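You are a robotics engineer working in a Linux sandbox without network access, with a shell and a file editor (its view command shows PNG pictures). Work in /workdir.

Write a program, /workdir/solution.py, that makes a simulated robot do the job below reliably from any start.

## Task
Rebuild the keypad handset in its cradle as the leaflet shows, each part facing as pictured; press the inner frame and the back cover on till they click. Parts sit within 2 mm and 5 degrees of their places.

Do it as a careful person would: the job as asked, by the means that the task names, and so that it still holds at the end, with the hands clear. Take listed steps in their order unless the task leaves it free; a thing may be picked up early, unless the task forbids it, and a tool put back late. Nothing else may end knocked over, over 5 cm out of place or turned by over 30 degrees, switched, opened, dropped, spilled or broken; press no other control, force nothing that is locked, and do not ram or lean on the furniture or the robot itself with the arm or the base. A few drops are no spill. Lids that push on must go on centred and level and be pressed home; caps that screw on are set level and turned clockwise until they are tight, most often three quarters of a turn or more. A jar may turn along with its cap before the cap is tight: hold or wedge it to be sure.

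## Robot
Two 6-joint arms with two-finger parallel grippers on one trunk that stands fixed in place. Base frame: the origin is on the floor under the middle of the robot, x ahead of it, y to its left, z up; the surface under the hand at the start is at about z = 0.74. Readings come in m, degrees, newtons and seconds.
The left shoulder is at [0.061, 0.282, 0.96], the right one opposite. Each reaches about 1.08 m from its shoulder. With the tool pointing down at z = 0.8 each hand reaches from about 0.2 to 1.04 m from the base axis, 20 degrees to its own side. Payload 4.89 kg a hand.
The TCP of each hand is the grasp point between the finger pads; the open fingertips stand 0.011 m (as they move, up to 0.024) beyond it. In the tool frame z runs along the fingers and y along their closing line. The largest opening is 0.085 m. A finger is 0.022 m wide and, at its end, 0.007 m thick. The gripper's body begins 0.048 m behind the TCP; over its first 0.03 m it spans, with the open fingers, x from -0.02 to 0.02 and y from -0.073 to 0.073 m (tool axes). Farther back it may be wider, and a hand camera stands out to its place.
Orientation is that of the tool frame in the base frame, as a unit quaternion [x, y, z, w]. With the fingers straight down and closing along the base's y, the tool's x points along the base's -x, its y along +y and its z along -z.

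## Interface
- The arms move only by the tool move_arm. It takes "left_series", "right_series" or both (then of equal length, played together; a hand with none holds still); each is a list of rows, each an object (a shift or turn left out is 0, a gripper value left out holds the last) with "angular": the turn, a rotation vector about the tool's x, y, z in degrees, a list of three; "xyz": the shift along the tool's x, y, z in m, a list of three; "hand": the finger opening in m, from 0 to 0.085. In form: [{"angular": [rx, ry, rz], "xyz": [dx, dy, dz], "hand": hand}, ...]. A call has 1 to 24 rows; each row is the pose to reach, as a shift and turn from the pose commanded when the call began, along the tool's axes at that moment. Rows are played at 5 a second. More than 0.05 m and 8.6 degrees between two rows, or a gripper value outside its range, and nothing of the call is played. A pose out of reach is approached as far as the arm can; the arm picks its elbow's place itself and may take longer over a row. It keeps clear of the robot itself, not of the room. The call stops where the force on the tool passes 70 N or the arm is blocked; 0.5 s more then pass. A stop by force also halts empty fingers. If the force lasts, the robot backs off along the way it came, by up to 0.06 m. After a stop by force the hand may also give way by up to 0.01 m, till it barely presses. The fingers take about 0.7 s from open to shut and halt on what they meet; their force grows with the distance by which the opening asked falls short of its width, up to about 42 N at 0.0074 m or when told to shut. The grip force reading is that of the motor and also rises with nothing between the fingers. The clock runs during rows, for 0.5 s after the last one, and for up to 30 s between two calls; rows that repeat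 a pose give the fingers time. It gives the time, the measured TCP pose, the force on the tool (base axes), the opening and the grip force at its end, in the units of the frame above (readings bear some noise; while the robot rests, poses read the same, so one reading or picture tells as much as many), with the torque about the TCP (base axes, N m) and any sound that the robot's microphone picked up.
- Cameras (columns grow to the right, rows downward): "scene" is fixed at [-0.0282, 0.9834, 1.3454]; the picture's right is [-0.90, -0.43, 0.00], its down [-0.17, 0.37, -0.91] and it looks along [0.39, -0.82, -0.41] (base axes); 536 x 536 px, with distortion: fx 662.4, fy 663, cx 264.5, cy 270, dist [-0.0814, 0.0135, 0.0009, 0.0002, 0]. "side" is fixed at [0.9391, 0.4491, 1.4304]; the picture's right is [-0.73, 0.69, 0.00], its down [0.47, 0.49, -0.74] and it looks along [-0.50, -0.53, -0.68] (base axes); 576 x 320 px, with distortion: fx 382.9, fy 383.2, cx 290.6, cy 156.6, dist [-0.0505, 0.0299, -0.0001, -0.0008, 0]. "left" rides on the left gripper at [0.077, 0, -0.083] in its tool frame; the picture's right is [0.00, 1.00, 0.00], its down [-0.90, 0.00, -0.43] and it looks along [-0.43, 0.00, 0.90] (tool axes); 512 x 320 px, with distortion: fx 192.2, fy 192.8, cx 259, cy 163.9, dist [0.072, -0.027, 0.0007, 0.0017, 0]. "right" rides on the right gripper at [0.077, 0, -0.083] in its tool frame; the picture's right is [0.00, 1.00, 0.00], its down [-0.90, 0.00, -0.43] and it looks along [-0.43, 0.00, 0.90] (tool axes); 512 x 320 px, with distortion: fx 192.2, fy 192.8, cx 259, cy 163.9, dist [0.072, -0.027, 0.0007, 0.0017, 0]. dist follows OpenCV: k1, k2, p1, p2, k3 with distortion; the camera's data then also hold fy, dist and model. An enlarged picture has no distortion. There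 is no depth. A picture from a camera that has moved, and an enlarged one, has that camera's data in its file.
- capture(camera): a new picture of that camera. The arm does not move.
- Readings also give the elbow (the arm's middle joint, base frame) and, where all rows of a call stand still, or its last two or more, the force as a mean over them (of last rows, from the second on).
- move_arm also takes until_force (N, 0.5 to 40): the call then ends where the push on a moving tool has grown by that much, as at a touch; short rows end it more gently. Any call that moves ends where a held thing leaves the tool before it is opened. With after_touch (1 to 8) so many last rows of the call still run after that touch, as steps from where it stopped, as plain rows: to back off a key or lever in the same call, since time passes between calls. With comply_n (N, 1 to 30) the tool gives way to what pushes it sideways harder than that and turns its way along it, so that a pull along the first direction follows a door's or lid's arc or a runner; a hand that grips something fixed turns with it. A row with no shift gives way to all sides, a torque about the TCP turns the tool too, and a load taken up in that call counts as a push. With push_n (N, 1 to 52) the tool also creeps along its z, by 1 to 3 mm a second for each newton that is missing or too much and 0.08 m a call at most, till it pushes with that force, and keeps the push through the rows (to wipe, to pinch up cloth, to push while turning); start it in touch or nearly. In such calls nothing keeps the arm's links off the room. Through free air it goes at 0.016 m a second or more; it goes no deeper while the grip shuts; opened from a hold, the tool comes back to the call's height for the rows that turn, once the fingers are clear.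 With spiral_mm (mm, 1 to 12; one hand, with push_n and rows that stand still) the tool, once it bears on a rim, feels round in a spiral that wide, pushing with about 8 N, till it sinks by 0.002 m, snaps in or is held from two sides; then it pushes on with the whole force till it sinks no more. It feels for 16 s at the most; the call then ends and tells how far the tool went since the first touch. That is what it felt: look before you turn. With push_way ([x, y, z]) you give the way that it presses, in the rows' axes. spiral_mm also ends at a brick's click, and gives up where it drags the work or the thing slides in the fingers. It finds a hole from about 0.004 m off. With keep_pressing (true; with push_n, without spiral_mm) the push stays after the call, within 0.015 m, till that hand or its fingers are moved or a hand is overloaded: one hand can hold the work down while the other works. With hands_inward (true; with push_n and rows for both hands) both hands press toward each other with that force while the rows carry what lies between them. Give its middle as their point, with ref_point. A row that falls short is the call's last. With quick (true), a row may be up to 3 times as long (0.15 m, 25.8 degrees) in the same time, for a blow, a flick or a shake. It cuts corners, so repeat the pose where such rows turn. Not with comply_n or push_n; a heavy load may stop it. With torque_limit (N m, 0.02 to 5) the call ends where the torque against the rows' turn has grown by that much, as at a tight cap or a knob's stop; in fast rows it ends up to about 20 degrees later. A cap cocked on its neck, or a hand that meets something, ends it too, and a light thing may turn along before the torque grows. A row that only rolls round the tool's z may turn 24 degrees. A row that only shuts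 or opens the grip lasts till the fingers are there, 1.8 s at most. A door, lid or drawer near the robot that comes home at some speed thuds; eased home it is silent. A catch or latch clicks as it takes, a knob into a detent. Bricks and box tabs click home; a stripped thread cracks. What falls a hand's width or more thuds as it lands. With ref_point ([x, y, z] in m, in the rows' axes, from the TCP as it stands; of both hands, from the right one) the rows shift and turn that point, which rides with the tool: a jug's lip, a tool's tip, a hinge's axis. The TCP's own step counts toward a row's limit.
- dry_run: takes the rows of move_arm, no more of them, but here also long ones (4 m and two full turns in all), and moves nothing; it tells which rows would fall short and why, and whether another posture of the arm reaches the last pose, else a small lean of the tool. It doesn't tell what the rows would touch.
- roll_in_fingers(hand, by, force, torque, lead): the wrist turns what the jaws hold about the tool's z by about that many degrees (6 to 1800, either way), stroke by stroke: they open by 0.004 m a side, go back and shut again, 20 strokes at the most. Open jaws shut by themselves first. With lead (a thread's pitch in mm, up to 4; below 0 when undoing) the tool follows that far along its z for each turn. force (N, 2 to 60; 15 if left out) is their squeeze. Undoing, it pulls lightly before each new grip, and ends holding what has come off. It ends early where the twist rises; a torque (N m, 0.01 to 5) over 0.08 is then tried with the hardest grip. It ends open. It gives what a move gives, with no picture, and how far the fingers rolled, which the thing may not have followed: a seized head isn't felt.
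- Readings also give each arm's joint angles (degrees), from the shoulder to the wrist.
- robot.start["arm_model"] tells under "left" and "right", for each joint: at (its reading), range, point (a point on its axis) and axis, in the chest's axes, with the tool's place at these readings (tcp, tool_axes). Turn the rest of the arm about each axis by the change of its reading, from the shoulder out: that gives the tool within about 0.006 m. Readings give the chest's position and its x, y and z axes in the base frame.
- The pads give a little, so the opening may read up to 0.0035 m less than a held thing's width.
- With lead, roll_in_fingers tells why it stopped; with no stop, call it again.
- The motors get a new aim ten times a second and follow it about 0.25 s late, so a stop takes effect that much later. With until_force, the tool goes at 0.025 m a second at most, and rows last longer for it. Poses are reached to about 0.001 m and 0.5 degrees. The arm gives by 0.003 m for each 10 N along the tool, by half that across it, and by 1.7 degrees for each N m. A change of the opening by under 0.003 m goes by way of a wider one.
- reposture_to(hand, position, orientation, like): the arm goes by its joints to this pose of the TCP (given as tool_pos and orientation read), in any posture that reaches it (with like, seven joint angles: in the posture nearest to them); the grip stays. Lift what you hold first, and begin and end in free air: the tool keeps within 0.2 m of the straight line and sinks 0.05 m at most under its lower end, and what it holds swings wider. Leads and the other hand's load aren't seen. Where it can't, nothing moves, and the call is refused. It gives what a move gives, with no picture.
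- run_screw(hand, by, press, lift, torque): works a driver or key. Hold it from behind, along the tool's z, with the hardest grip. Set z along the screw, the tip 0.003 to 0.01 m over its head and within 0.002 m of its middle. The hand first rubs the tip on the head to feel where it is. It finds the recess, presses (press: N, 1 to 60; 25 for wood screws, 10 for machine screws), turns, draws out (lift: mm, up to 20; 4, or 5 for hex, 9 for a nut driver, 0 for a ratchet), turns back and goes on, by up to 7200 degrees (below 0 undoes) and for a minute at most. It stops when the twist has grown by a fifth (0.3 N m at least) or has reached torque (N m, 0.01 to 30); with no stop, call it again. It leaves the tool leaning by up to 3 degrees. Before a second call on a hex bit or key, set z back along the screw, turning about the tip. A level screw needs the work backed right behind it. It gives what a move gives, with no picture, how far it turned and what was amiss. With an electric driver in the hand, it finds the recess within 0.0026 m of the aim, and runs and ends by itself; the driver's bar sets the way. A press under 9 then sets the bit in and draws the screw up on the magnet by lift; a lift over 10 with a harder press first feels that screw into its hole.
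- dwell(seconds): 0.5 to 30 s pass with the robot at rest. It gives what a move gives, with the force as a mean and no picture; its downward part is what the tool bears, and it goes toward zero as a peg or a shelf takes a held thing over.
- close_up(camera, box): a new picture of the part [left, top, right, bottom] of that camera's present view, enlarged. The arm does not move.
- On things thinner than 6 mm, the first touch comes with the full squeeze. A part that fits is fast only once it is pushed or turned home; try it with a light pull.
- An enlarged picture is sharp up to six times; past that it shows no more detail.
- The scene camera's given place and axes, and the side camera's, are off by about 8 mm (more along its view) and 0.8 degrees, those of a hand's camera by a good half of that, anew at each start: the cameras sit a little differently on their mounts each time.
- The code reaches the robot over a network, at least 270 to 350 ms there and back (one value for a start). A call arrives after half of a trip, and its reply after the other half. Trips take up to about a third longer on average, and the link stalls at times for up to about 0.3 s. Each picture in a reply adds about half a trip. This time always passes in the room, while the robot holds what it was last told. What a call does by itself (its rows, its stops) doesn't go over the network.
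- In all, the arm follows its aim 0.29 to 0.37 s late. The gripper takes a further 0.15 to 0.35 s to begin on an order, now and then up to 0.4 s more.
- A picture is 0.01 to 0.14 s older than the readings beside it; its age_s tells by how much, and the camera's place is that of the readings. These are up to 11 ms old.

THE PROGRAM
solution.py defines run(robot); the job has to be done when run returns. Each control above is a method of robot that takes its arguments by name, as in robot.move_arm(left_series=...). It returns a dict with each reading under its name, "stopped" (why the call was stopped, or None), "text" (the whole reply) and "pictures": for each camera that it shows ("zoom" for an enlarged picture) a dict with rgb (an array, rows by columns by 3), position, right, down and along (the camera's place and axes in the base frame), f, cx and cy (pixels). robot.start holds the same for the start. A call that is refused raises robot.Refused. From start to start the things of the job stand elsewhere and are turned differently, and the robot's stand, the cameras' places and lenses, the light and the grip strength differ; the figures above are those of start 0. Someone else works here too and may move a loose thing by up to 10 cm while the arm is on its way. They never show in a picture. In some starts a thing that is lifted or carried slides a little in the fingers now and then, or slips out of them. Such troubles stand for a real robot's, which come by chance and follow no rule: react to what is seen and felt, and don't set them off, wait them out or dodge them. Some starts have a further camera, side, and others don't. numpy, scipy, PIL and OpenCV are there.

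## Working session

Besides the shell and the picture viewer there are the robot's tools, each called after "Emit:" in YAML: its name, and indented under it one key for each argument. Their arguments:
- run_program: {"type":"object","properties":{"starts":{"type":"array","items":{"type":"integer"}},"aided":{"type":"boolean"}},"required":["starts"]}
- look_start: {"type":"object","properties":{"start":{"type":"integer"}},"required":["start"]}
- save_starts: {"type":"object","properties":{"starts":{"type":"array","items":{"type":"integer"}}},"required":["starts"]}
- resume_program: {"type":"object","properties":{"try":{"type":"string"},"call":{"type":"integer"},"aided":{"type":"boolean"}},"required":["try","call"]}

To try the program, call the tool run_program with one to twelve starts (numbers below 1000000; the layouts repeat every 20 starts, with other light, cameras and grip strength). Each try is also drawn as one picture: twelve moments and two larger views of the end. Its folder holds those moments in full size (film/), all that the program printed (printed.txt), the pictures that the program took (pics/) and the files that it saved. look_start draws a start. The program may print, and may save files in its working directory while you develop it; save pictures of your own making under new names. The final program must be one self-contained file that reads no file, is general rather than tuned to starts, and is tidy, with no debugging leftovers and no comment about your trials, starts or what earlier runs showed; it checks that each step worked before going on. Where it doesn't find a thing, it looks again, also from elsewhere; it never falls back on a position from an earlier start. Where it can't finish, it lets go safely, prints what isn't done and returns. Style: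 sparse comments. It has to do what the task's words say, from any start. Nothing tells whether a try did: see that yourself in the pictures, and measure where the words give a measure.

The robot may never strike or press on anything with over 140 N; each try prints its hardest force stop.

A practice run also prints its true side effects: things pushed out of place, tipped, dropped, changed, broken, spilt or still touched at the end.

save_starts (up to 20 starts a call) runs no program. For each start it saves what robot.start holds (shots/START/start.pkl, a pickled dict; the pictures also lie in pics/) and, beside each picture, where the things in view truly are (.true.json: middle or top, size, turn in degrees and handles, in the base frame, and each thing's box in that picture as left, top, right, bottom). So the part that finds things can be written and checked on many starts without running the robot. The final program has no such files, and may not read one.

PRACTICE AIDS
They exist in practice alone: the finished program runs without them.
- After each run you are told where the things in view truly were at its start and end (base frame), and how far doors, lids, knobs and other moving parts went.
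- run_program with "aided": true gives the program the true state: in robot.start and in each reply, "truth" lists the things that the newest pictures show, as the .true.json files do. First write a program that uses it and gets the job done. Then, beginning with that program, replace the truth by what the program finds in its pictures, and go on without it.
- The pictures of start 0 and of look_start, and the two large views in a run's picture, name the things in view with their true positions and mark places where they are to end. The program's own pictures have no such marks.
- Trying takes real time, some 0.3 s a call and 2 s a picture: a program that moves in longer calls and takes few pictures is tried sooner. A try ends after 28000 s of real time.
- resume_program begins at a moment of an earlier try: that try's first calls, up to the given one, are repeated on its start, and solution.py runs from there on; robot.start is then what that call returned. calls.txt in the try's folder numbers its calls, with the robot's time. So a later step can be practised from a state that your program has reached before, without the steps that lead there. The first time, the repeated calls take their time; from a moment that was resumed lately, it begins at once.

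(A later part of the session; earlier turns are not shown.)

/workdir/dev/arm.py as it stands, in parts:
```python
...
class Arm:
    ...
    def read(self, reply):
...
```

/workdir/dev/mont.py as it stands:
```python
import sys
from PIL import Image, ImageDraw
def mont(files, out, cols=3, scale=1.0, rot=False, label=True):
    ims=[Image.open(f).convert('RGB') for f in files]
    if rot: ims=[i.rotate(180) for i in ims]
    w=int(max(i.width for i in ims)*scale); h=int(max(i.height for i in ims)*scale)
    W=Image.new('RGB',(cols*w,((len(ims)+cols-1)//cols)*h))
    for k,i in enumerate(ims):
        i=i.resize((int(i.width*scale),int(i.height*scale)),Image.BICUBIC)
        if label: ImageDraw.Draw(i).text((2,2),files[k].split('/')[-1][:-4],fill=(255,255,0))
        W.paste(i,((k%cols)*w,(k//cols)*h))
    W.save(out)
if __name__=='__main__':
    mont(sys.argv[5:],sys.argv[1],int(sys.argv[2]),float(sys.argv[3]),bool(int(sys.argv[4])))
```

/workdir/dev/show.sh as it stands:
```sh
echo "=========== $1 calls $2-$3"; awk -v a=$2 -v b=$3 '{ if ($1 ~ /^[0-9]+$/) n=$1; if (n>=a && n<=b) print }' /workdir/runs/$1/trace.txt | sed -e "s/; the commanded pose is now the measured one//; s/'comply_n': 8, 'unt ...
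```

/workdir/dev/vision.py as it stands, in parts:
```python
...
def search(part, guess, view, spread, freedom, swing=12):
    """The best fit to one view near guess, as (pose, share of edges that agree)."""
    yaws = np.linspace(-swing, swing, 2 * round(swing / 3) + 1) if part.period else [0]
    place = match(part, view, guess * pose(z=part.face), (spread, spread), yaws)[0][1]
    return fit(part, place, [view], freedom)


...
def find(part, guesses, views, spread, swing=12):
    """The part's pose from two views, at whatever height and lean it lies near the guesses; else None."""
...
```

```bash
cd /workdir && python3 dev/digest.py 030 | cut -c1-420
```

```text
== 030_start40
   earpiec@44: SLIP@59(tra0.36) None None look LIES(570,158,758.8,t1) SETBACK None None look LIES(589,216,755.1,t0) RES(0.8,-0.1,t0,y-0) FEEL0.05
   keypad@177: SLIP@188(lif0.21) None None look LIES(463,146,755.1,t0) RES(-0.0,0.1,t1,y0) FEEL0.15
   main bo@234: SLIP@246(lif0.44) None None look LIES(513,295,755.1,t0) aside(-0.1,0.1 s0.62) RES(-0.4,0.5,t0,y-0) FEEL-0.15
   vibrati@298: SLIP@310(tra0.75) None None look look look look look look look look MISS@379[it was not found] None None MISS@392[the left arm did not r] None None look MISS@405[the left arm did not r] None None look look look look look look look look MISS@461[it was not found] None None MISS@474[the left arm did not r] MISS@475[the left arm did not r] None None look MISS@488[the left arm did not r] None None look lo
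   camera@554: SLIP@566(tra0.40) None None look LIES(530,147,748.1,t0) RES(0.3,0.2,t0,y0) FEEL-0.25
   inner f@611: SLIP@623(tra0.48) RES(1.2,-46.4,t26,y0) None look LIES(513,4,758.0,t26) SETBACK RES(1.3,-46.4,t26,y-0) None look LIES(513,4,758.6,t26) SETBACK None None look LIES(513,4,758.4,t26) SETBACK None RES(1.3,-46.4,t26,y0) look LIES(513,4,757.8,t26) SETBACK None None look LIES(513,4,758.1,t26) SETBACK None None look LIES(513,4,758.5,t26) SETBACK None RES(1.2,-46.5,t26,y0) look LIES(513,4,758.5,t26) SETBACK No
   back co@1265: look aside(0.5,0.3 s0.10) RES(0.1,-0.2,t1,y0) FEEL0.05 RES(-0.1,0.2,t0,y-0)
== 030_start41
   earpiec@46: RES(-2.5,0.2,t15,y2) SHIFT RES(-0.1,0.1,t1,y-0) FEEL0.05
   display@100: SLIP@112(tra0.41) None None look LIES(451,111,748.1,t0) met SETBACK None None look LIES(463,146,755.1,t0) RES(0.1,0.2,t1,y0) FEEL0.05
   keypad@192: SLIP@203(lif0.37) None None look LIES(364,146,755.1,t0) RES(0.3,0.2,t0,y-0) FEEL-0.05
   main bo@249: SLIP@261(tra0.27) None None look LIES(414,226,756.7,t23) MISS@302[the fingers found no r] None None look LIES(414,226,756.5,t23) MISS@340[the fingers found no r] None None look LIES(414,226,756.4,t23) MISS@379[the fingers found no r] None None look LIES(414,226,756.5,t23) MISS@418[the fingers found no r] None None look LIES(414,226,756.5,t23) MISS@455[the fingers found no r] None None look LIES(414,22
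   inner f@839: SLIP@853(tra0.51) None None look LIES(441,-42,755.1,t0) aside(3.4,-3.2 s0.14) RES(-0.1,0.1,t0,y-0) FEEL-0.20
   loudspe@904: SLIP@917(tra0.90) None None look LIES(381,35,776.6,t0) RES(0.3,0.2,t0,y-0) FEEL-0.00
   SIM car@963: SLIP@975(tra0.24) None None look LIES(422,-78,748.1,t0) SETBACK None None look LIES(423,-78,748.1,t0) SETBACK None None look LIES(423,-78,748.1,t0) SETBACK None None look LIES(423,-78,748.1,t0) SETBACK None None look LIES(423,-77,748.1,t0) SETBACK None None look LIES(423,-77,748.1,t0) SETBACK None None look LIES(423,-77,748.1,t0) SETBACK None **GAVEUP**
   back co@1229: SLIP@1241(lif0.81) None None look LIES(399,-234,748.1,t0) aside(0.3,0.8 s0.07) RES(-0.2,-0.5,t1,y0) FEEL-0.05 RES(0.4,0.5,t0,y-0)
== 030_start42
   earpiec@45: SLIP@59(tra0.27) None None look LIES(481,72,748.2,t0) met SETBACK None None look LIES(487,116,755.2,t0) RES(0.1,0.1,t1,y-1) FEEL-0.15
   keypad@176: SLIP@191(des0.91) RES(0.4,-0.3,t1,y-0) FEEL-0.15
   main bo@208: SLIP@220(tra0.81) None None look LIES(412,-4,758.2,t27) met met MISS@258[the fingers found no r] None None look LIES(412,-4,758.0,t27) met met MISS@294[the fingers found no r] None None look LIES(413,-4,757.8,t27) met met MISS@331[the fingers found no r] None RES(-0.1,46.3,t27,y-1) look LIES(413,-4,757.9,t27) met met MISS@369[the fingers found no r] None None look LIES(413,-4,757.9,t27) met met MISS@4
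   inner f@793: SLIP@806(tra0.29) None None look LIES(429,-144,755.2,t0) aside(-1.1,2.1 s0.16) RES(-0.2,0.8,t1,y-0) FEEL-0.20
   back co@965: RES(-0.1,0.2,t1,y-0) FEEL0.85 RES(0.2,0.6,t1,y0)
== 030_start43
   display@82: SLIP@94(lif0.53) None None look LIES(463,146,755.0,t0) RES(-0.1,-0.1,t1,y-0) FEEL0.00
   keypad@140: SLIP@153(lif0.89) None None look LIES(364,143,755.0,t0) RES(0.0,0.1,t1,y0) FEEL0.00
   main bo@201: SLIP@213(tra0.74) None None look LIES(413,114,752.2,t10) met met met met MISS@249[the fingers found no r] None None look LIES(413,115,751.9,t10) met met met met MISS@286[the fingers found no r] None None look LIES(413,115,752.3,t10) met met met met MISS@322[the fingers found no r] None None look LIES(413,115,752.0,t10) met met met met MISS@359[the fingers found no r] None None look LIES(413,115,752.0,
   loudspe@823: SLIP@835(lif0.62) None None look LIES(494,-121,755.0,t0) SLID(-0.1,0.2,1.2) RES(0.2,0.2,t0,y-0) FEEL0.05
   SIM car@881: SLIP@893(tra0.37) None None look LIES(422,-57,748.0,t0) SETBACK None None look LIES(422,-57,748.0,t0) SETBACK None None look LIES(422,-57,748.0,t0) SETBACK None None look LIES(422,-57,748.0,t0) SETBACK None None look LIES(422,-57,748.0,t0) SETBACK None None look LIES(422,-57,748.0,t0) SETBACK None None look LIES(422,-57,748.0,t0) SETBACK None **GAVEUP** MISS@1116[the handset was not fo] None None MISS
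   back co@1266: look aside(-0.2,0.6 s0.26) RES(0.1,-0.3,t0,y0) FEEL0.20 RES(1.1,0.6,t1,y0)
== 030_start44
   earpiec@45: SLIP@57(lif0.43) None None look look look look look look look look MISS@170[it was not found] None None MISS@183[the left arm did not r] MISS@184[the left arm did not r] None None MISS@195[the left arm did not r] MISS@196[the left arm did not r] None None look look look look look look look look MISS@296[it was not found] None None MISS@309[the left arm did not r] MISS@310[the left arm did not r] None N
   keypad@384: SLIP@395(lif0.94) None None look LIES(413,146,755.1,t0) RES(0.3,-0.0,t1,y-0) FEEL-0.10
   vibrati@482: SLIP@493(lif0.60) None None look LIES(388,216,755.1,t0) RES(-0.2,0.5,t2,y-0) FEEL-0.30
   camera@539: SLIP@550(lif0.22) None None look LIES(463,215,755.1,t0) RES(0.2,0.2,t0,y0) FEEL-0.20
   inner f@594: SLIP@606(tra0.30) None None look LIES(463,-17,753.4,t12) met met met met MISS@642[the fingers found no r] None None look LIES(463,-17,752.8,t12) met met met met MISS@678[the fingers found no r] None None look LIES(463,-17,752.9,t12) met met met met MISS@714[the fingers found no r] None None look LIES(463,-17,752.9,t12) met met met met MISS@750[the fingers found no r] None None look LIES(463,-17,753.0,
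   loudspe@904: look SLIP@929(lif0.14) None None look LIES(543,-119,755.1,t0) RES(-0.2,0.2,t1,y-0) HIGH-1.55 SHIFT RES(0.7,0.6,t0,y-1) FEEL-1.45 MISS@1011[the handset was not fo] None None MISS@1029[the handset was not fo] None None MISS@1047[the handset was not fo] None None MISS@1065[the handset was not fo] None None MISS@1083[the handset was not fo] None None MISS@1101[the handset was not fo] None None MISS@1119[t
   back co@1301: look aside(-0.2,-0.1 s0.21) SLID(0.1,-5.5,-0.1) SLID(0.3,-5.5,-0.0) RES(-0.4,-0.4,t1,y0) FEEL0.10 RES(-0.5,0.3,t2,y0)
== 030_start45
   keypad@115: SLIP@126(lif0.89) None None look LIES(414,45,755.1,t0) RES(0.1,0.3,t1,y-0) FEEL-0.15
   camera@242: SLIP@255(tra0.92) RES(-2.0,11.3,t2,y0) SHIFT RES(1.1,0.5,t1,y0) FEEL0.05
   inner f@288: SLIP@300(tra0.77) RES(0.6,-48.5,t25,y-0) RES(0.9,-48.9,t24,y0) look LIES(465,-99,757.2,t24) SETBACK RES(0.8,-48.8,t24,y0) RES(0.9,-48.9,t24,y0) look LIES(465,-99,757.6,t24) SETBACK RES(0.7,-48.7,t24,y0) RES(0.8,-48.7,t24,y0) look LIES(465,-99,757.3,t24) SETBACK RES(0.4,-48.6,t25,y0) RES(0.7,-48.9,t24,y0) look LIES(465,-99,757.3,t24) SETBACK RES(0.8,-48.9,t24,y0) None look LIES(465,-99,757.8,t24) SETBA
   back co@930: look aside(0.1,-0.6 s0.08) RES(-0.3,0.6,t0,y0) FEEL0.15 RES(1.2,0.3,t0,y0)
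== 030_start46
   earpiec@46: SLIP@60(tra0.81) None None look look look look look look look look MISS@186[it was not found] None None MISS@199[the left arm did not r] MISS@200[the left arm did not r] None None look MISS@213[the left arm did not r] None None look look look look look look look look MISS@339[it was not found] None None MISS@353[the left arm did not r] MISS@354[the left arm did not r] None None look MISS@367[the left a
   display@504: SLIP@515(lif0.60) None None look LIES(663,145,755.1,t0) RES(-0.1,0.2,t0,y-0) FEEL0.15
   main bo@605: SLIP@617(tra0.41) None None look LIES(613,195,754.9,t19) MISS@664[the fingers found no r] None None look LIES(613,195,755.1,t19) MISS@710[the fingers found no r] None None look LIES(613,195,754.9,t19) met met MISS@747[the fingers found no r] None None look LIES(613,195,754.9,t19) MISS@793[the fingers found no r] None None look LIES(613,195,755.3,t19) met MISS@836[the fingers found no r] None None look
   inner f@1217: SLIP@1230(tra0.94) None None look LIES(665,-40,753.4,t5) aside(3.8,-2.9 s0.13) RES(-0.2,0.3,t0,y-0) FEEL-0.00
   battery@1349: SLIP@1363(tra0.31) None None look LIES(566,-68,752.7,t9) RES(-0.1,0.4,t1,y0) FEEL0.05
   back co@1409: MISS@1421[it slipped out of the ] None None look LIES(622,-26,751.6,t8) met MISS@1442[the fingers found no r] None None look LIES(622,-26,751.1,t7) met MISS@1463[the fingers do not hol] None None look LIES(622,-26,751.6,t8) met MISS@1487[the fingers found no r] None None look LIES(622,-26,751.6,t8) met MISS@1511[the fingers found no r] None None look LIES(622,-26,751.5,t8) met MISS@1532[the fingers f
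== 030_start47
   earpiec@45: SLIP@57(lif0.78) None None look LIES(460,207,747.9,t0) SETBACK None None look LIES(488,216,754.9,t0) RES(-2.4,0.0,t16,y-0) SHIFT RES(0.3,-0.2,t1,y0) FEEL0.20
   display@152: SLIP@164(tra0.56) None None look LIES(444,94,758.2,t36) SETBACK None None look LIES(463,146,754.9,t0) RES(0.1,-0.1,t1,y0) FEEL0.10
   keypad@244: SLIP@256(tra0.80) RES(-6.0,19.2,t11,y1) SHIFT RES(-0.8,0.8,t0,y15) SHIFT RES(1.7,0.1,t4,y-0) SHIFT RES(0.6,-0.5,t3,y1) HIGH1.50 SHIFT RES(1.5,9.1,t3,y-7) SHIFT RES(-0.1,0.8,t1,y-1) met SETBACK None None look LIES(363,144,754.9,t0) RES(0.1,0.0,t1,y1) FEEL0.10
   vibrati@446: SLIP@457(lif0.13) None None look LIES(338,215,754.9,t0) RES(-0.2,0.7,t2,y-0) FEEL0.10
   camera@501: SLIP@512(lif0.16) None None look LIES(413,215,754.9,t0) RES(0.5,-0.1,t1,y0) FEEL0.30
   inner f@559: SLIP@571(tra0.28) None None look LIES(412,-20,753.2,t11) met met met met MISS@607[the fingers found no r] RES(-5.3,-62.4,t11,y1) RES(-5.5,-62.4,t11,y1) look LIES(412,-20,753.2,t11) met met met met MISS@642[the fingers found no r] None None look LIES(412,-20,753.5,t12) met met met met MISS@678[the fingers found no r] None RES(-5.3,-62.3,t11,y0) look LIES(412,-20,753.2,t12) met met met met MISS@715[the 
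   back co@1270: look aside(0.0,0.0 s0.00) RES(-0.2,0.8,t1,y-0) FEEL0.30 RES(1.9,-6.0,t1,y3)
```

```bash
cd /workdir && grep -n "TRUE.*motor" runs/030_start40/trace.txt | head; grep -n "TRUE.*earp" runs/030_start44/trace.txt runs/030_start46/trace.txt | head -20; grep -n "LIES\|before\|gripped\|SETBACK\|met some" runs/030_start40/log.txt | sed -n 14,32p | cut -c1-220;  grep -n "LIES\|before\|gripped\|SETBACK\|met some\|----" runs/030_start41/log.txt | grep -A8 "SIM" | head -14 | cut -c1-220
```

```text
9:      TRUE round vibration motor [438. 215. 757.] (-90.0, 0)
356:      TRUE round vibration motor [518. 103. 750.] (90.0, 180)
runs/030_start44/trace.txt:6:      TRUE small black earpiece [538. 215. 756.] (-90.0, 0)
runs/030_start44/trace.txt:71:      TRUE small black earpiece [538. 215. 757.] (-90.0, 0)
runs/030_start44/trace.txt:77:      TRUE small black earpiece [522. 211. 749.] (-111.0, 180)
runs/030_start44/trace.txt:509:      TRUE small black earpiece [523. 211. 749.] (-111.0, 180)
runs/030_start46/trace.txt:6:      TRUE small black earpiece [688. 215. 756.] (-90.0, 0)
runs/030_start46/trace.txt:73:      TRUE small black earpiece [688. 215. 757.] (-90.0, 1)
runs/030_start46/trace.txt:80:      TRUE small black earpiece [668.  93. 755.] (167.0, 90)
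runs/030_start46/trace.txt:532:      TRUE small black earpiece [668.  93. 755.] (180.0, 90)
runs/030_start46/trace.txt:539:      TRUE small black earpiece [668.  93. 755.] (-179.0, 90)
runs/030_start46/trace.txt:820:      TRUE small black earpiece [668.  93. 755.] (-178.0, 90)
runs/030_start46/trace.txt:831:      TRUE small black earpiece [668.  93. 755.] (-179.0, 90)
runs/030_start46/trace.txt:869:      TRUE small black earpiece [668.  93. 755.] (-180.0, 90)
runs/030_start46/trace.txt:875:      TRUE small black earpiece [668.  93. 755.] (-179.0, 90)
runs/030_start46/trace.txt:945:      TRUE small black earpiece [668.  93. 755.] (178.0, 90)
runs/030_start46/trace.txt:951:      TRUE small black earpiece [668.  93. 755.] (-179.0, 90)
73:[181 v53 319s] LIES <[463.08 144.81 755.08] [-0.  0.  0.]>
74:[183 v54 322s] before <[463.01 145.12 755.08] [0.   0.   0.01]> 1.00 0 True 38.00
75:[185 v54 327s] gripped 37.90 11.00 5.13
88:[205 v63 359s] LIES <[462.6  146.47 755.08] [ 0.    0.   -0.15]>
89:[207 v64 362s] before <[462.54 146.45 755.08] [ 0.    0.   -0.14]> 1.00 0 True 38.00
90:[210 v64 367s] gripped 38.00 8.60 5.34
101:[238 v72 409s] LIES <[512.8  294.98 755.08] [ 0.    0.   -0.02]>
102:[240 v73 412s] before <[512.95 294.96 754.9 ] [-0.02 -0.02 -0.01]> 1.00 0 True 44.00
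103:[243 v73 418s] gripped 44.00 8.20 5.74
115:[261 v81 450s] LIES <[512.76 294.71 755.08] [-0.    0.    0.54]>
116:[263 v82 453s] before <[513.   294.88 754.8 ] [-0.03 -0.05  0.59]> 1.00 0 True 44.00
117:[265 v82 457s] gripped 43.60 7.30 5.73
129:[302 v92 512s] LIES <[438.2  215.02 755.08] [ 0.  0. -0.]>
130:[304 v93 515s] before <[438.06 215.15 755.08] [ 0.  0. -0.]> 1.00 0 True 12.00
131:[306 v93 519s] gripped 12.40 16.80 5.55
275:[558 v209 932s] LIES <[513.13 215.   755.08] [-0.   0.   0.4]>
276:[560 v210 935s] before <[513.42 214.99 755.08] [0.   0.   0.46]> 0.91 0 True 10.00
277:[562 v210 939s] gripped 10.10 23.20 7.89
290:[583 v219 969s] LIES <[529.98 147.47 748.08] [0.   0.   0.29]>
457:[963 v346 1563s] ---- SIM card ((0.60 [ 428.28 -120.1   755.08] 0) (0.17 [ 325.63 -110.38  755.08] 69) (0.15 [ 323.81 -126.18  755.08] 151))
459:[967 v348 1571s] LIES <[ 427.98 -120.01  755.08] [ 0.   -0.   -0.21]>
460:[969 v349 1574s] before <[ 428.11 -120.08  755.08] [ 0.   -0.   -0.13]> 0.86 0 True 15.00
461:[971 v349 1578s] gripped 14.50 12.30 5.53
472:[988 v356 1607s] ---- SIM card ((0.67 [420.78 -78.1  755.08] 0) (0.10 [ 361.25 -111.51  755.08] 69) (0.07 [ 359.43 -130.34  755.08] 0))
474:[992 v358 1613s] LIES <[422.34 -78.09 748.08] [ 0.   -0.   -0.31]>
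475:[994 v359 1616s] before <[422.63 -78.2  748.08] [ 0.   -0.   -0.24]> 0.88 0 True 15.00
476:[998 v359 1624s] gripped 13.40 0.00 1.04
477:[1002 v359 1630s] SETBACK [-0.15  0.11  1.3 ] 13.40 0.00
485:[1017 v365 1656s] ---- SIM card ((0.71 [421.01 -79.3  755.08] 0) (0.05 [ 362.09 -110.89  755.08] 82) (0.01 [ 365.13 -121.21  755.08] 0))
487:[1021 v367 1662s] LIES <[422.63 -77.98 748.08] [ 0.   -0.   -0.36]>
488:[1023 v368 1666s] before <[422.57 -78.12 748.08] [ 0.   -0.   -0.36]> 0.89 0 True 15.00
489:[1026 v368 1672s] gripped 13.30 0.30 1.11
490:[1032 v368 1680s] SETBACK [-0.11  0.61  1.  ] 13.30 0.10
```

```bash
cd /workdir && for s in 40 41 42 43 44 45 46 47; do echo $s $(grep "LIES" runs/030_start$s/log.txt | awk '{print $2, $(NF-5),$(NF-4),$(NF-3)}' | uniq -f1 | tr '\n' ';' | cut -c1-10); done; ls runs/030_start40/film | head -20; python3 - <<'EOF'
import re
for s,key in ((40,'inner'),(41,'main'),(42,'main'),(43,'main'),(44,'inner'),(46,'main'),(46,'back'),(47,'inner')):
    on=False;slip=False
    for l in open(f'/workdir/runs/030_start{s}/log.txt'):
        if '---- ' in l: on=key in l
        if on and ('SIMSLIP' in l or 'slipped' in l): slip=True
        if on and slip and 'LIES' in l: print(s,key,l[:120].strip()); break
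EOF
```

```text
40 v16 <[588.
41 v16 <[488.
42 v16 <[488.
43 v16 <[488.
44 v16 <[538.
45 v16 <[538.
46 v16 214.8
47 v16 <[488.
00_0s.png
01_57s.png
02_114s.png
03_233s.png
04_362s.png
05_554s.png
06_765s.png
07_946s.png
08_1181s.png
09_1631s.png
10_2013s.png
11_2456s.png
40 inner [638 v237 1092s] LIES <[513.     4.11 758.04] [25.84 -0.06 -0.42]>
41 main [276 v85 468s] LIES <[413.76 225.89 756.72] [-23.01  -0.22   0.19]>
42 main [235 v71 388s] LIES <[412.48  -4.01 758.2 ] [-27.12  -0.34   0.04]>
43 main [228 v72 388s] LIES <[412.6  114.31 752.16] [10.22 -0.11 -0.13]>
44 inner [621 v239 1134s] LIES <[462.62 -17.02 753.42] [-11.72   0.08   0.57]>
46 main [632 v266 1225s] LIES <[612.62 194.61 754.9 ] [19.07 -0.48  0.17]>
46 back [1436 v557 2604s] LIES <[621.82 -26.21 751.61] [-7.98 -0.59 10.63]>
47 inner [586 v169 931s] LIES <[412.33 -20.4  753.17] [-11.36   0.45   3.85]>
```

```bash
cd /workdir && python3 dev/mont.py /tmp/m.png 3 1.0 0 runs/030_start40/v235.png runs/030_start41/v083.png runs/030_start42/v069.png runs/030_start43/v070.png runs/030_start44/v237.png runs/030_start46/v264.png runs/030_start46/v555.png runs/030_start47/v167.png runs/030_start40/v098.png; python3 dev/mont.py /tmp/m2.png 3 1.0 0 runs/030_start40/v237.png runs/030_start41/v085.png runs/030_start42/v071.png runs/030_start43/v072.png runs/030_start44/v239.png runs/030_start46/v266.png runs/030_start46/v557.png runs/030_start47/v169.png
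```

```text
(no output)
```

View /tmp/m.png

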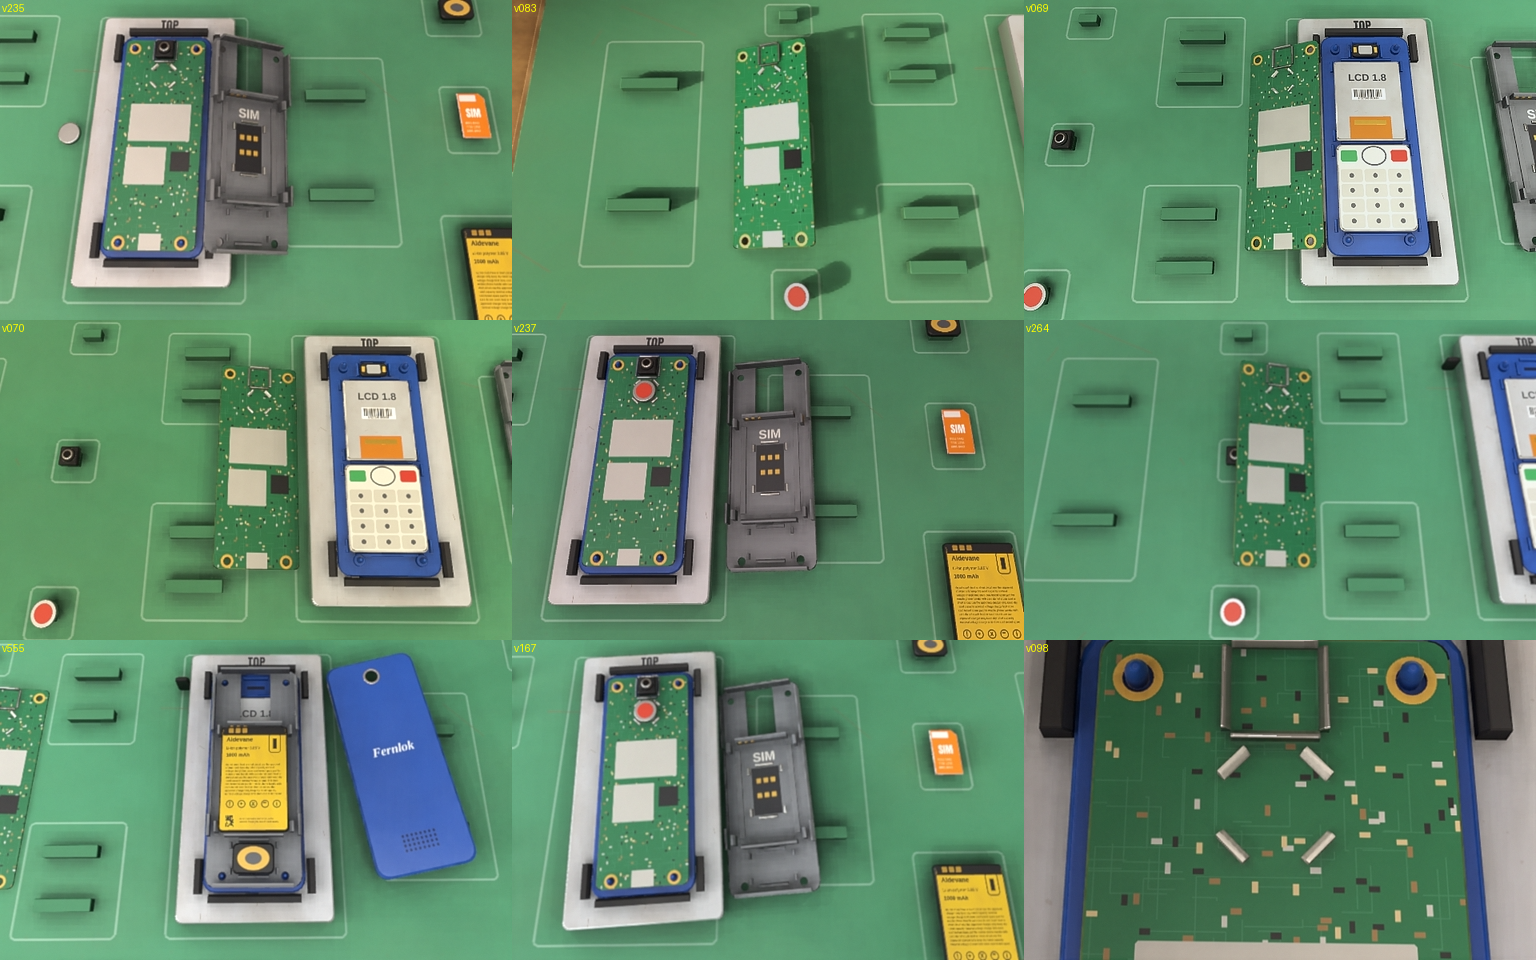

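View /tmp/m2.png

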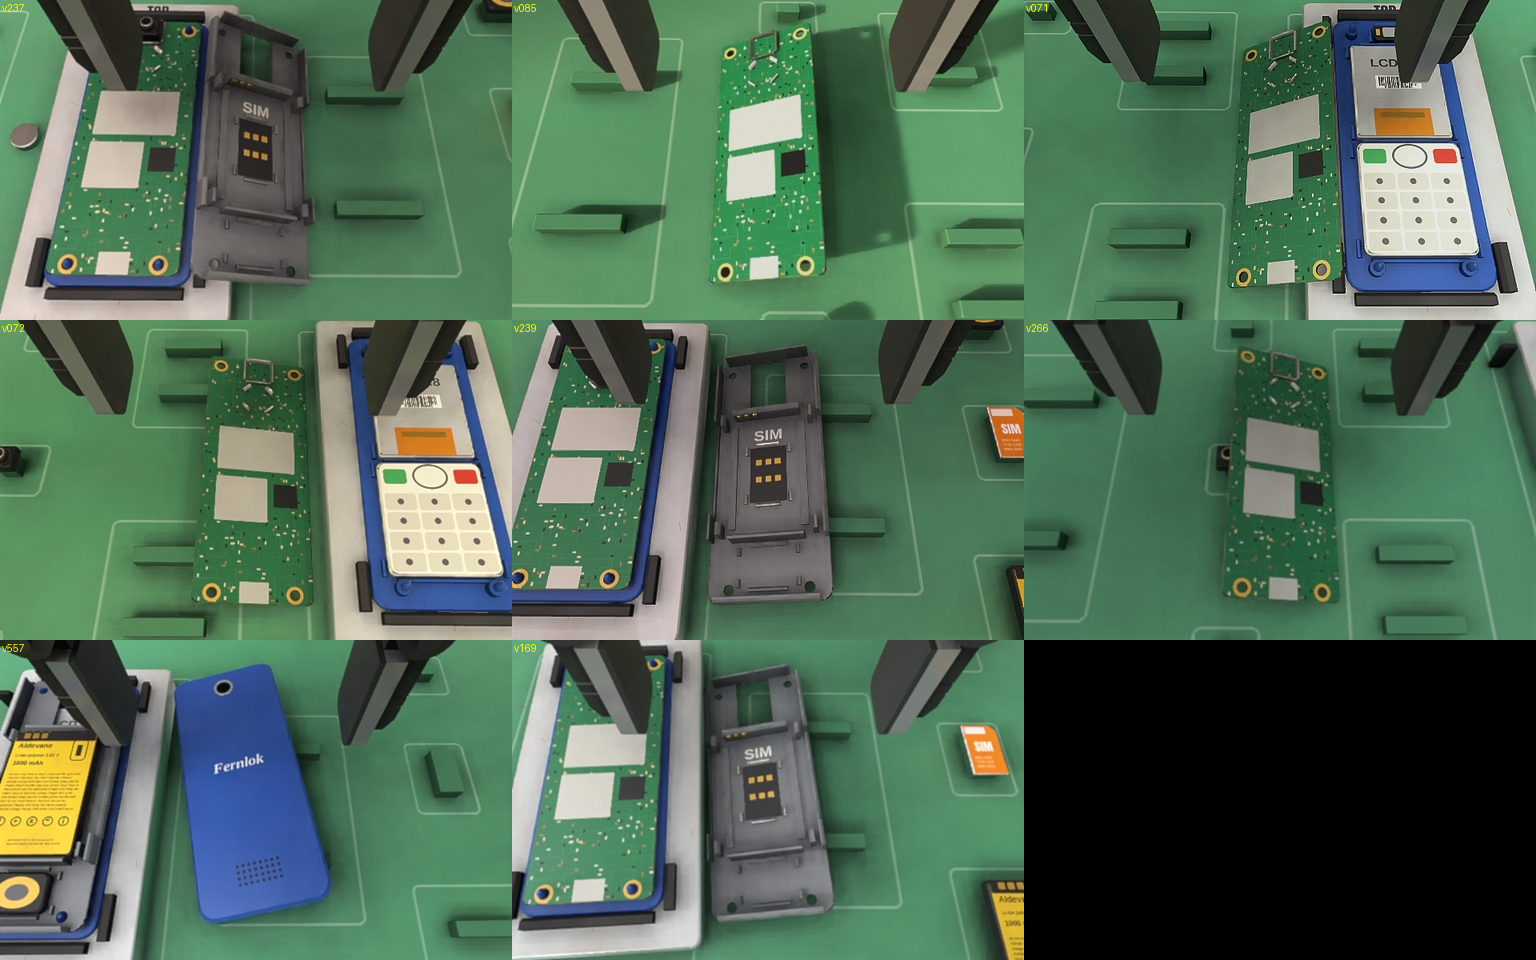

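```bash
cd /workdir && python3 - <<'EOF'
import re,glob
tot=0;parts=0
for d in sorted(glob.glob('runs/0*_start*')):
    try: L=open(d+'/log.txt').read().splitlines()
    except: continue
    if int(d[5:8])<12: continue
    g=sum('gripped' in l for l in L); parts+=g
    part=None; ev=[]
    for l in L:
        m=re.search(r'---- (.*?) \(',l)
        if m: part=m[1]
        if 'left the tool' in l or 'do not hold' in l or 'turned in the' in l: ev.append((l.split()[0][1:],part,l[l.find(']')+1:][:60].strip()))
        if 'SLID' in l and not any(e[1]==part and e[2].startswith('SLID') for e in ev): ev.append((l.split()[0][1:],part,l[l.find(']')+1:][:30].strip()))
    print(d[5:],g,ev) if ev else None
print(parts)
EOF
```

```text
012_start1 0 [('15', None, '>> (stopped in row 2 (left hand): the held thing left th'), ('154', None, '>> (stopped in row 2 (left hand): the held thing left th')]
014_start1 0 [('36', None, '>> (stopped in row 2 (left hand): the held thing left th'), ('37', None, 'main board 2.40 real 2.25 1 ((41.50 2.10 1.90 4.40) (45.70')]
016_start4 6 [('190', 'camera', 'SLID <[ 5.04 -0.05 -5.03] [ -')]
017_start11 12 [('79', 'display', '>> (stopped in row 1 (left hand): the held thing left th')]
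017_start12 9 [('79', 'display', '>> (stopped in row 4 (left hand): the held thing left th')]
017_start2 11 [('355', 'back cover', 'SLID <[ 0.93 -0.22 -0.55] [-0')]
017_start6 11 [('364', 'back cover', 'SLID <[0.69 0.01 0.29] [ 0.4')]
017_start8 3 [('109', 'keypad', '>> (stopped in row 3 (left hand): the held thing left th')]
017_start9 13 [('87', 'display', 'SLID <[-0.1   0.    0.33] [ 0'), ('229', 'inner frame', '>> (stopped in row 4 (right hand): the held thing left t'), ('278', 'SIM card', '>> (stopped in row 4 (right hand): the held thing left t'), ('383', 'back cover', 'SLID <[ 0.49 -0.05 -4.72] [ 0')]
018_start0 4 [('131', 'earpiece', 'SLID <[ 0.01 -0.06  1.55] [-1')]
018_start11 4 [('131', 'earpiece', 'SLID <[ 0.02 -0.47 -0.58] [-0')]
018_start12 4 [('88', 'keypad', 'SLID <[ 0.01  0.03 -1.85] [0.')]
018_start15 4 [('62', 'display', 'SLID <[-0.01 -0.01 -1.9 ] [-0'), ('110', 'main board', 'SLID <[-0.2  -0.01 -2.22] [-0'), ('112', 'main board', '>> (stopped in row 3 (left hand): the held thing left th')]
018_start17 4 [('132', 'earpiece', 'SLID <[ 0.   -0.43 -0.51] [-0')]
018_start18 4 [('131', 'earpiece', 'SLID <[0.01 0.97 2.98] [-13.4')]
018_start4 4 [('135', 'earpiece', 'SLID <[ 0.04 -0.24 -0.36] [-0')]
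018_start8 3 [('111', 'earpiece', 'SLID <[-0.02  0.06  0.08] [ 0')]
018_start9 4 [('132', 'earpiece', 'SLID <[-0.    0.02  0.04] [-0')]
020_start11 12 [('422', 'battery', '>> (stopped in row 4 (right hand): the held thing left t')]
020_start13 9 [('285', 'vibration motor', 'MISS the fingers do not hold it')]
020_start6 12 [('449', 'back cover', 'SLID [-0.09 -0.03 -4.36] 0.90')]
020_start7 10 [('395', 'loudspeaker', 'MISS the fingers do not hold it'), ('477', 'loudspeaker', '>> (heard: pop stopped in row 2 (right hand): the held t'), ('553', 'loudspeaker', 'MISS the fingers do not hold it'), ('554', 'loudspeaker', '>> (stopped in row 3 (right hand): the held thing left t')]
020_start9 10 [('537', 'loudspeaker', 'MISS the fingers do not hold it'), ('681', 'loudspeaker', 'MISS the fingers do not hold it')]
027_start21 11 [('201', 'main board', 'SLID [-0.05 -1.98  0.78] 0.95'), ('513', 'back cover', 'SLID [0.12 0.6  3.14] 0.89 0.')]
027_start23 16 [('519', 'back cover', 'SLID [ 0.08 -0.23 -1.41] 0.82')]
027_start25 11 [('197', 'main board', 'SLID [-0.09 -2.72 -0.14] 0.97'), ('450', 'battery', 'SLID [0.   0.16 1.08] 0.94 0.'), ('528', 'back cover', 'SLID [-0.11 -0.14 -5.02] 0.87')]
027_start26 9 [('219', 'main board', 'SLID [-0.01  0.17 -1.14] 0.97')]
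027_start27 16 [('216', 'main board', 'SLID [-0.03  0.17 -1.04] 0.96'), ('377', 'inner frame', 'SLID [-0.02 -3.31 -0.32] 0.80'), ('590', 'back cover', 'SLID [0.04 0.31 1.74] 0.91 0.')]
027_start29 12 [('107', 'display', '>> (stopped in row 1 (left hand): the held thing left th')]
029_start22 4 [('291', 'back cover', 'SLID [0.13 0.14 1.52] 0.84 0.')]
029_start28 4 [('83', 'main board', 'SLID [-0.03  0.34 -2.46] 0.89')]
029_start30 4 [('95', 'main board', 'SLID [-0.04  0.17 -1.11] 0.97')]
029_start31 4 [('57', 'main board', '>> (stopped in row 3 (left hand): the held thing left th')]
029_start32 2 [('129', 'inner frame', '>> (stopped in row 6 (right hand): the held thing left t')]
029_start33 4 [('67', 'main board', 'SLID [0.01 0.13 1.09] 0.95 0.')]
029_start37 4 [('250', 'back cover', 'SLID [ 0.06  0.21 -1.09] 0.94')]
029_start38 4 [('59', 'main board', 'MISS the fingers do not hold it'), ('249', 'back cover', 'SLID [-0.02 -0.05 -2.94] 0.93')]
029_start39 4 [('266', 'back cover', 'SLID [0.24 0.58 3.22] 0.89 0.')]
030_start43 18 [('862', 'loudspeaker', 'SLID [-0.14  0.16  1.21] 0.96')]
030_start44 13 [('1320', 'back cover', 'SLID [ 0.12 -5.54 -0.07] 0.78')]
030_start46 13 [('1421', 'back cover', '>> (stopped in row 12 (right hand): the held thing left'), ('1463', 'back cover', 'MISS the fingers do not hold it')]
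616
```

```bash
cd /workdir && sh dev/show.sh 030_start41 992 1004 | cut -c1-210; sh dev/show.sh 030_start41 124 136 | cut -c1-210; sh dev/show.sh 030_start40 638 652 | cut -c1-210
```

```text
=========== 030_start41 calls 992-1004
992 close_up {'right', 'box': [208, 149, 308, 211]} []
993 1616.1 right 3 [-2.38 -0.94 34.73] [-0.08 -0.05  0.19] 0.023 {} -> [422.7 -78.4 778.5] [0.3, 0.3, 0.4] 0.0229 0.0 []
994 close_up {'right', 'box': [217, 173, 303, 226]} []
995 1618.0 right 2 [0.13 0.27 6.38] [0. 0. 0.] None {C} -> [423.2 -78.1 772.5] [-0.1, -0.4, 0.2] 0.0229 0.0 []
996 1620.0 right 5 [0. 0. 0.] [0. 0. 0.] None {'push_n': 1.5, 'push_way': [-1.1999844002027975e-05, -0.005999922001013987, 0.999982000233997]} -> [423.2 -78.1 772. ] [-0.9, -0.8, 2.1] 0.0229 0.0 []
997 1622.0 right 5 [0. 0. 0.] [0. 0. 0.] None {'push_n': 1.5, 'push_way': [-1.1999844002027975e-05, -0.005999922001013987, 0.999982000233997]} -> [423.2 -78.1 772. ] [0.5, 1.0, 1.3] 0.0229 0.1 []
998 1623.8 right 2 [0. 0. 0.] [0. 0. 0.] 0.013664541111661767 {} -> [423.1 -78.  772.3] [0.0, -0.7, 2.7] 0.0134 0.0 []
999 1625.6 right 4 [  0.     0.21 -35.49] [0. 0. 0.] None {} -> [422.8 -78.3 807.3] [0.0, -0.1, -0.1] 0.0134 0.1 []
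1000 1627.0 right 2 [ -5.82 -41.68  -0.64] [ 0.34  0.11 -0.01] None {} -> [ 429.1 -119.9  806.9] [1.8, -0.5, 0.2] 0.0134 0.2 []
1001 1628.6 right 3 [ 0.73 -0.07 19.6 ] [-0.11  0.23 -0.01] None {} -> [ 427.4 -120.   787.3] [0.2, 0.2, 0.0] 0.0134 0.1 []
1002 1630.0 right 2 [-1.09  0.04  7.  ] [0. 0. 0.] None {C} -> [ 428.3 -119.9  780.6] [-0.6, -0.1, 0.0] 0.0134 0.0 []
1003 1631.8 right 2 [0. 0. 0.] [0. 0. 0.] 0.0179 {} -> [ 428.3 -120.1  780.6] [0.8, 0.1, 0.4] 0.0175 0.1 []
1004 1633.6 right 4 [  0.07   0.05 -12.  ] [0. 0. 0.] None {C} -> [ 428.3 -120.   792.6] [0.2, -0.4, 0.2] 0.0175 0.1 []
[992 v358 1613s] find SIM card 4 <[422.42 -78.04 747.69] [-0.3  -1.48 -0.26]> 0.92 0.75
[992 v358 1613s] LIES <[422.34 -78.09 748.08] [ 0.   -0.   -0.31]>
[994 v359 1616s] before <[422.63 -78.2  748.08] [ 0.   -0.   -0.24]> 0.88 0 True 15.00
[998 v359 1624s] gripped 13.40 0.00 1.04
[1002 v359 1630s] SETBACK [-0.15  0.11  1.3 ] 13.40 0.00
=========== 030_start41 calls 124-136
124 229.4 left 7 [  -3.93   56.24 -129.87] [ 0.17 -0.03  0.05] 0.085 {} -> [460.2 106.5 958.2] [0.3, -0.2, -0.4] 0.085 0.1 []
125 close_up {'left', 'box': [164, 55, 352, 172]} []
126 232.8 left 7 [-35.02   3.81 144.27] [ 0.18 -0.04  0.05] 0.07 {} -> [496.3 110.9 814.4] [0.3, 0.9, 0.0] 0.0705 0.1 []
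127 close_up {'left', 'box': [177, 67, 334, 166]} []
128 235.1 left 4 [46.28 -0.3   0.57] [-0.29 -0.12 -0.06] 0.07 {} -> [450.9 110.  812.8] [-0.7, -0.5, 0.0] 0.0705 0.1 []
129 close_up {'left', 'box': [190, 131, 323, 215]} []
130 237.7 left 3 [-0.17  0.7  31.99] [0.31 0.2  0.03] 0.044 {} -> [451.1 111.3 783.5] [-0.4, 0.9, 2.6] 0.0443 0.3 []
131 close_up {'left', 'box': [201, 156, 310, 224]} []
      TRUE blue front shell [413.  50. 766.] (-90.0, 0)
132 239.5 left 4 [-0.15 -0.29 12.61] [0. 0. 0.] None {C} -> [451.1 110.9 783.3] [-0.6, 1.1, 0.7] 0.0443 0.2 ["stopped in row 3 (left hand): the force on the tool changed by as much as was asked; the commanded p
133 240.9 left 1 [-0.15  0.23  2.56] [-0.92  0.   -0.02] None {} -> [451.5 110.1 783.4] [-3.9, -0.3, 7.5] 0.045 1.7 []
134 242.1 left 1 [  0.18  -0.06 -30.58] [0. 0. 0.] None {} -> [451.7 111.3 811.3] [-0.8, 2.0, -0.8] 0.0445 0.1 []
135 245.4 left 12 [ 0.45 -0.33 -2.68] [-0.   -0.36 89.97] 0.052 {} -> [450.6 110.9 813.5] [0.0, 0.2, -0.8] 0.0524 0.1 []
136 247.0 left 3 [-0.04  0.56 33.77] [ 0.16 -0.16  0.25] 0.052 {} -> [452.  110.6 780.9] [0.8, 0.0, -0.1] 0.0524 0.1 []
[125 v36 229s] ---- display ((0.86 [450.02 110.74 755.08] 0) (0.31 [432.25  92.97 755.08] -93) (0.23 [419.22 114.29 755.08] 169))
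[129 v38 235s] find display 4 <[451.2  110.96 748.  ] [ 0.18  0.98 -0.09]> 0.89 0.89
[129 v38 235s] LIES <[451.25 111.09 748.08] [ 0.    0.   -0.09]>
[131 v39 238s] before <[451.26 110.96 748.08] [-0.    0.   -0.08]> 0.98 0 True 36.00
[132 v39 240s] met something [-0.16 -0.06 12.36] [-0.6  1.1  0.7] -9.21
=========== 030_start40 calls 638-652
638 close_up {'right', 'box': [137, 84, 384, 238]} []
639 1098.0 right 4 [  0.98 -16.12   7.91] [-26.34  -0.23   0.6 ] 0.054 {} -> [514.1 -13.3 814. ] [0.2, -0.1, 0.1] 0.0543 0.0 []
640 1099.6 right 3 [ 1.31 -8.75 21.38] [0.04 0.28 0.02] 0.054 {} -> [512.7 -11.4 791. ] [-0.3, -0.1, -0.5] 0.0543 0.0 []
641 close_up {'right', 'box': [139, 102, 381, 253]} []
642 1102.2 right 3 [-0.29 -0.4   9.62] [0. 0. 0.] None {C} -> [512.9  -8.3 782.6] [-0.1, -0.4, 1.2] 0.0543 0.0 []
643 1103.6 right 2 [-0.06  0.19  0.27] [-0.23  0.15  0.  ] None {C} -> [512.7  -8.1 782.6] [0.3, 0.1, 0.4] 0.0543 0.0 []
644 1105.0 right 2 [-0.1   0.06  0.15] [0.26 0.15 0.  ] None {C} -> [513.1  -8.  782.7] [-1.1, 0.0, -0.2] 0.0543 0.0 []
645 1106.3 right 2 [0.02 0.01 0.13] [-0.29 -0.15  0.  ] None {C} -> [513.3  -6.9 781.8] [0.1, 1.6, 0.5] 0.0543 0.1 []
646 1107.7 right 2 [ 0.04 -0.07 -0.06] [-0.32 -0.15  0.  ] None {C} -> [513.3  -7.9 782.4] [-0.2, 0.2, -0.4] 0.0543 0.1 []
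647 1109.5 right 2 [0. 0. 0.] [0. 0. 0.] 0.04307269249328575 {} -> [513.4  -7.8 781.5] [-0.5, -0.5, -0.5] 0.0432 0.1 []
648 1111.7 right 6 [  0.42  24.43 -48.32] [0. 0. 0.] None {} -> [513.1  -8.2 835.8] [0.5, 0.1, -0.3] 0.0432 0.0 []
649 1113.5 right 4 [ -0.55 -45.16   7.95] [26.82 -0.35 -0.45] None {} -> [513.1 -45.2 809.1] [0.5, -0.8, 0.2] 0.0432 0.0 []
650 1115.0 right 3 [-0.02  0.32 19.87] [-0.11  0.23 -0.1 ] None {} -> [513.3 -44.3 789.1] [-0.9, 0.5, 0.2] 0.0432 0.0 []
651 1116.4 right 2 [ 0.12 -0.61  6.87] [0. 0. 0.] None {C} -> [513.2 -44.2 782.9] [-0.1, -0.7, -0.6] 0.0432 0.1 []
652 1117.8 right 2 [-0.   -0.36  0.34] [-0.23  0.15  0.  ] None {C} -> [514.2 -45.1 782.3] [-0.6, -0.2, -0.4] 0.0432 0.1 []
[638 v237 1092s] find inner frame 4 <[513.     4.11 758.04] [25.84 -0.06 -0.42]> 0.85 0.49
[638 v237 1092s] LIES <[513.     4.11 758.04] [25.84 -0.06 -0.42]>
[641 v238 1100s] before <[513.     4.11 758.22] [26.21  0.11 -0.35]> 0.95 0 True 46.00
[647 v238 1110s] gripped 43.20 0.10 2.63
```

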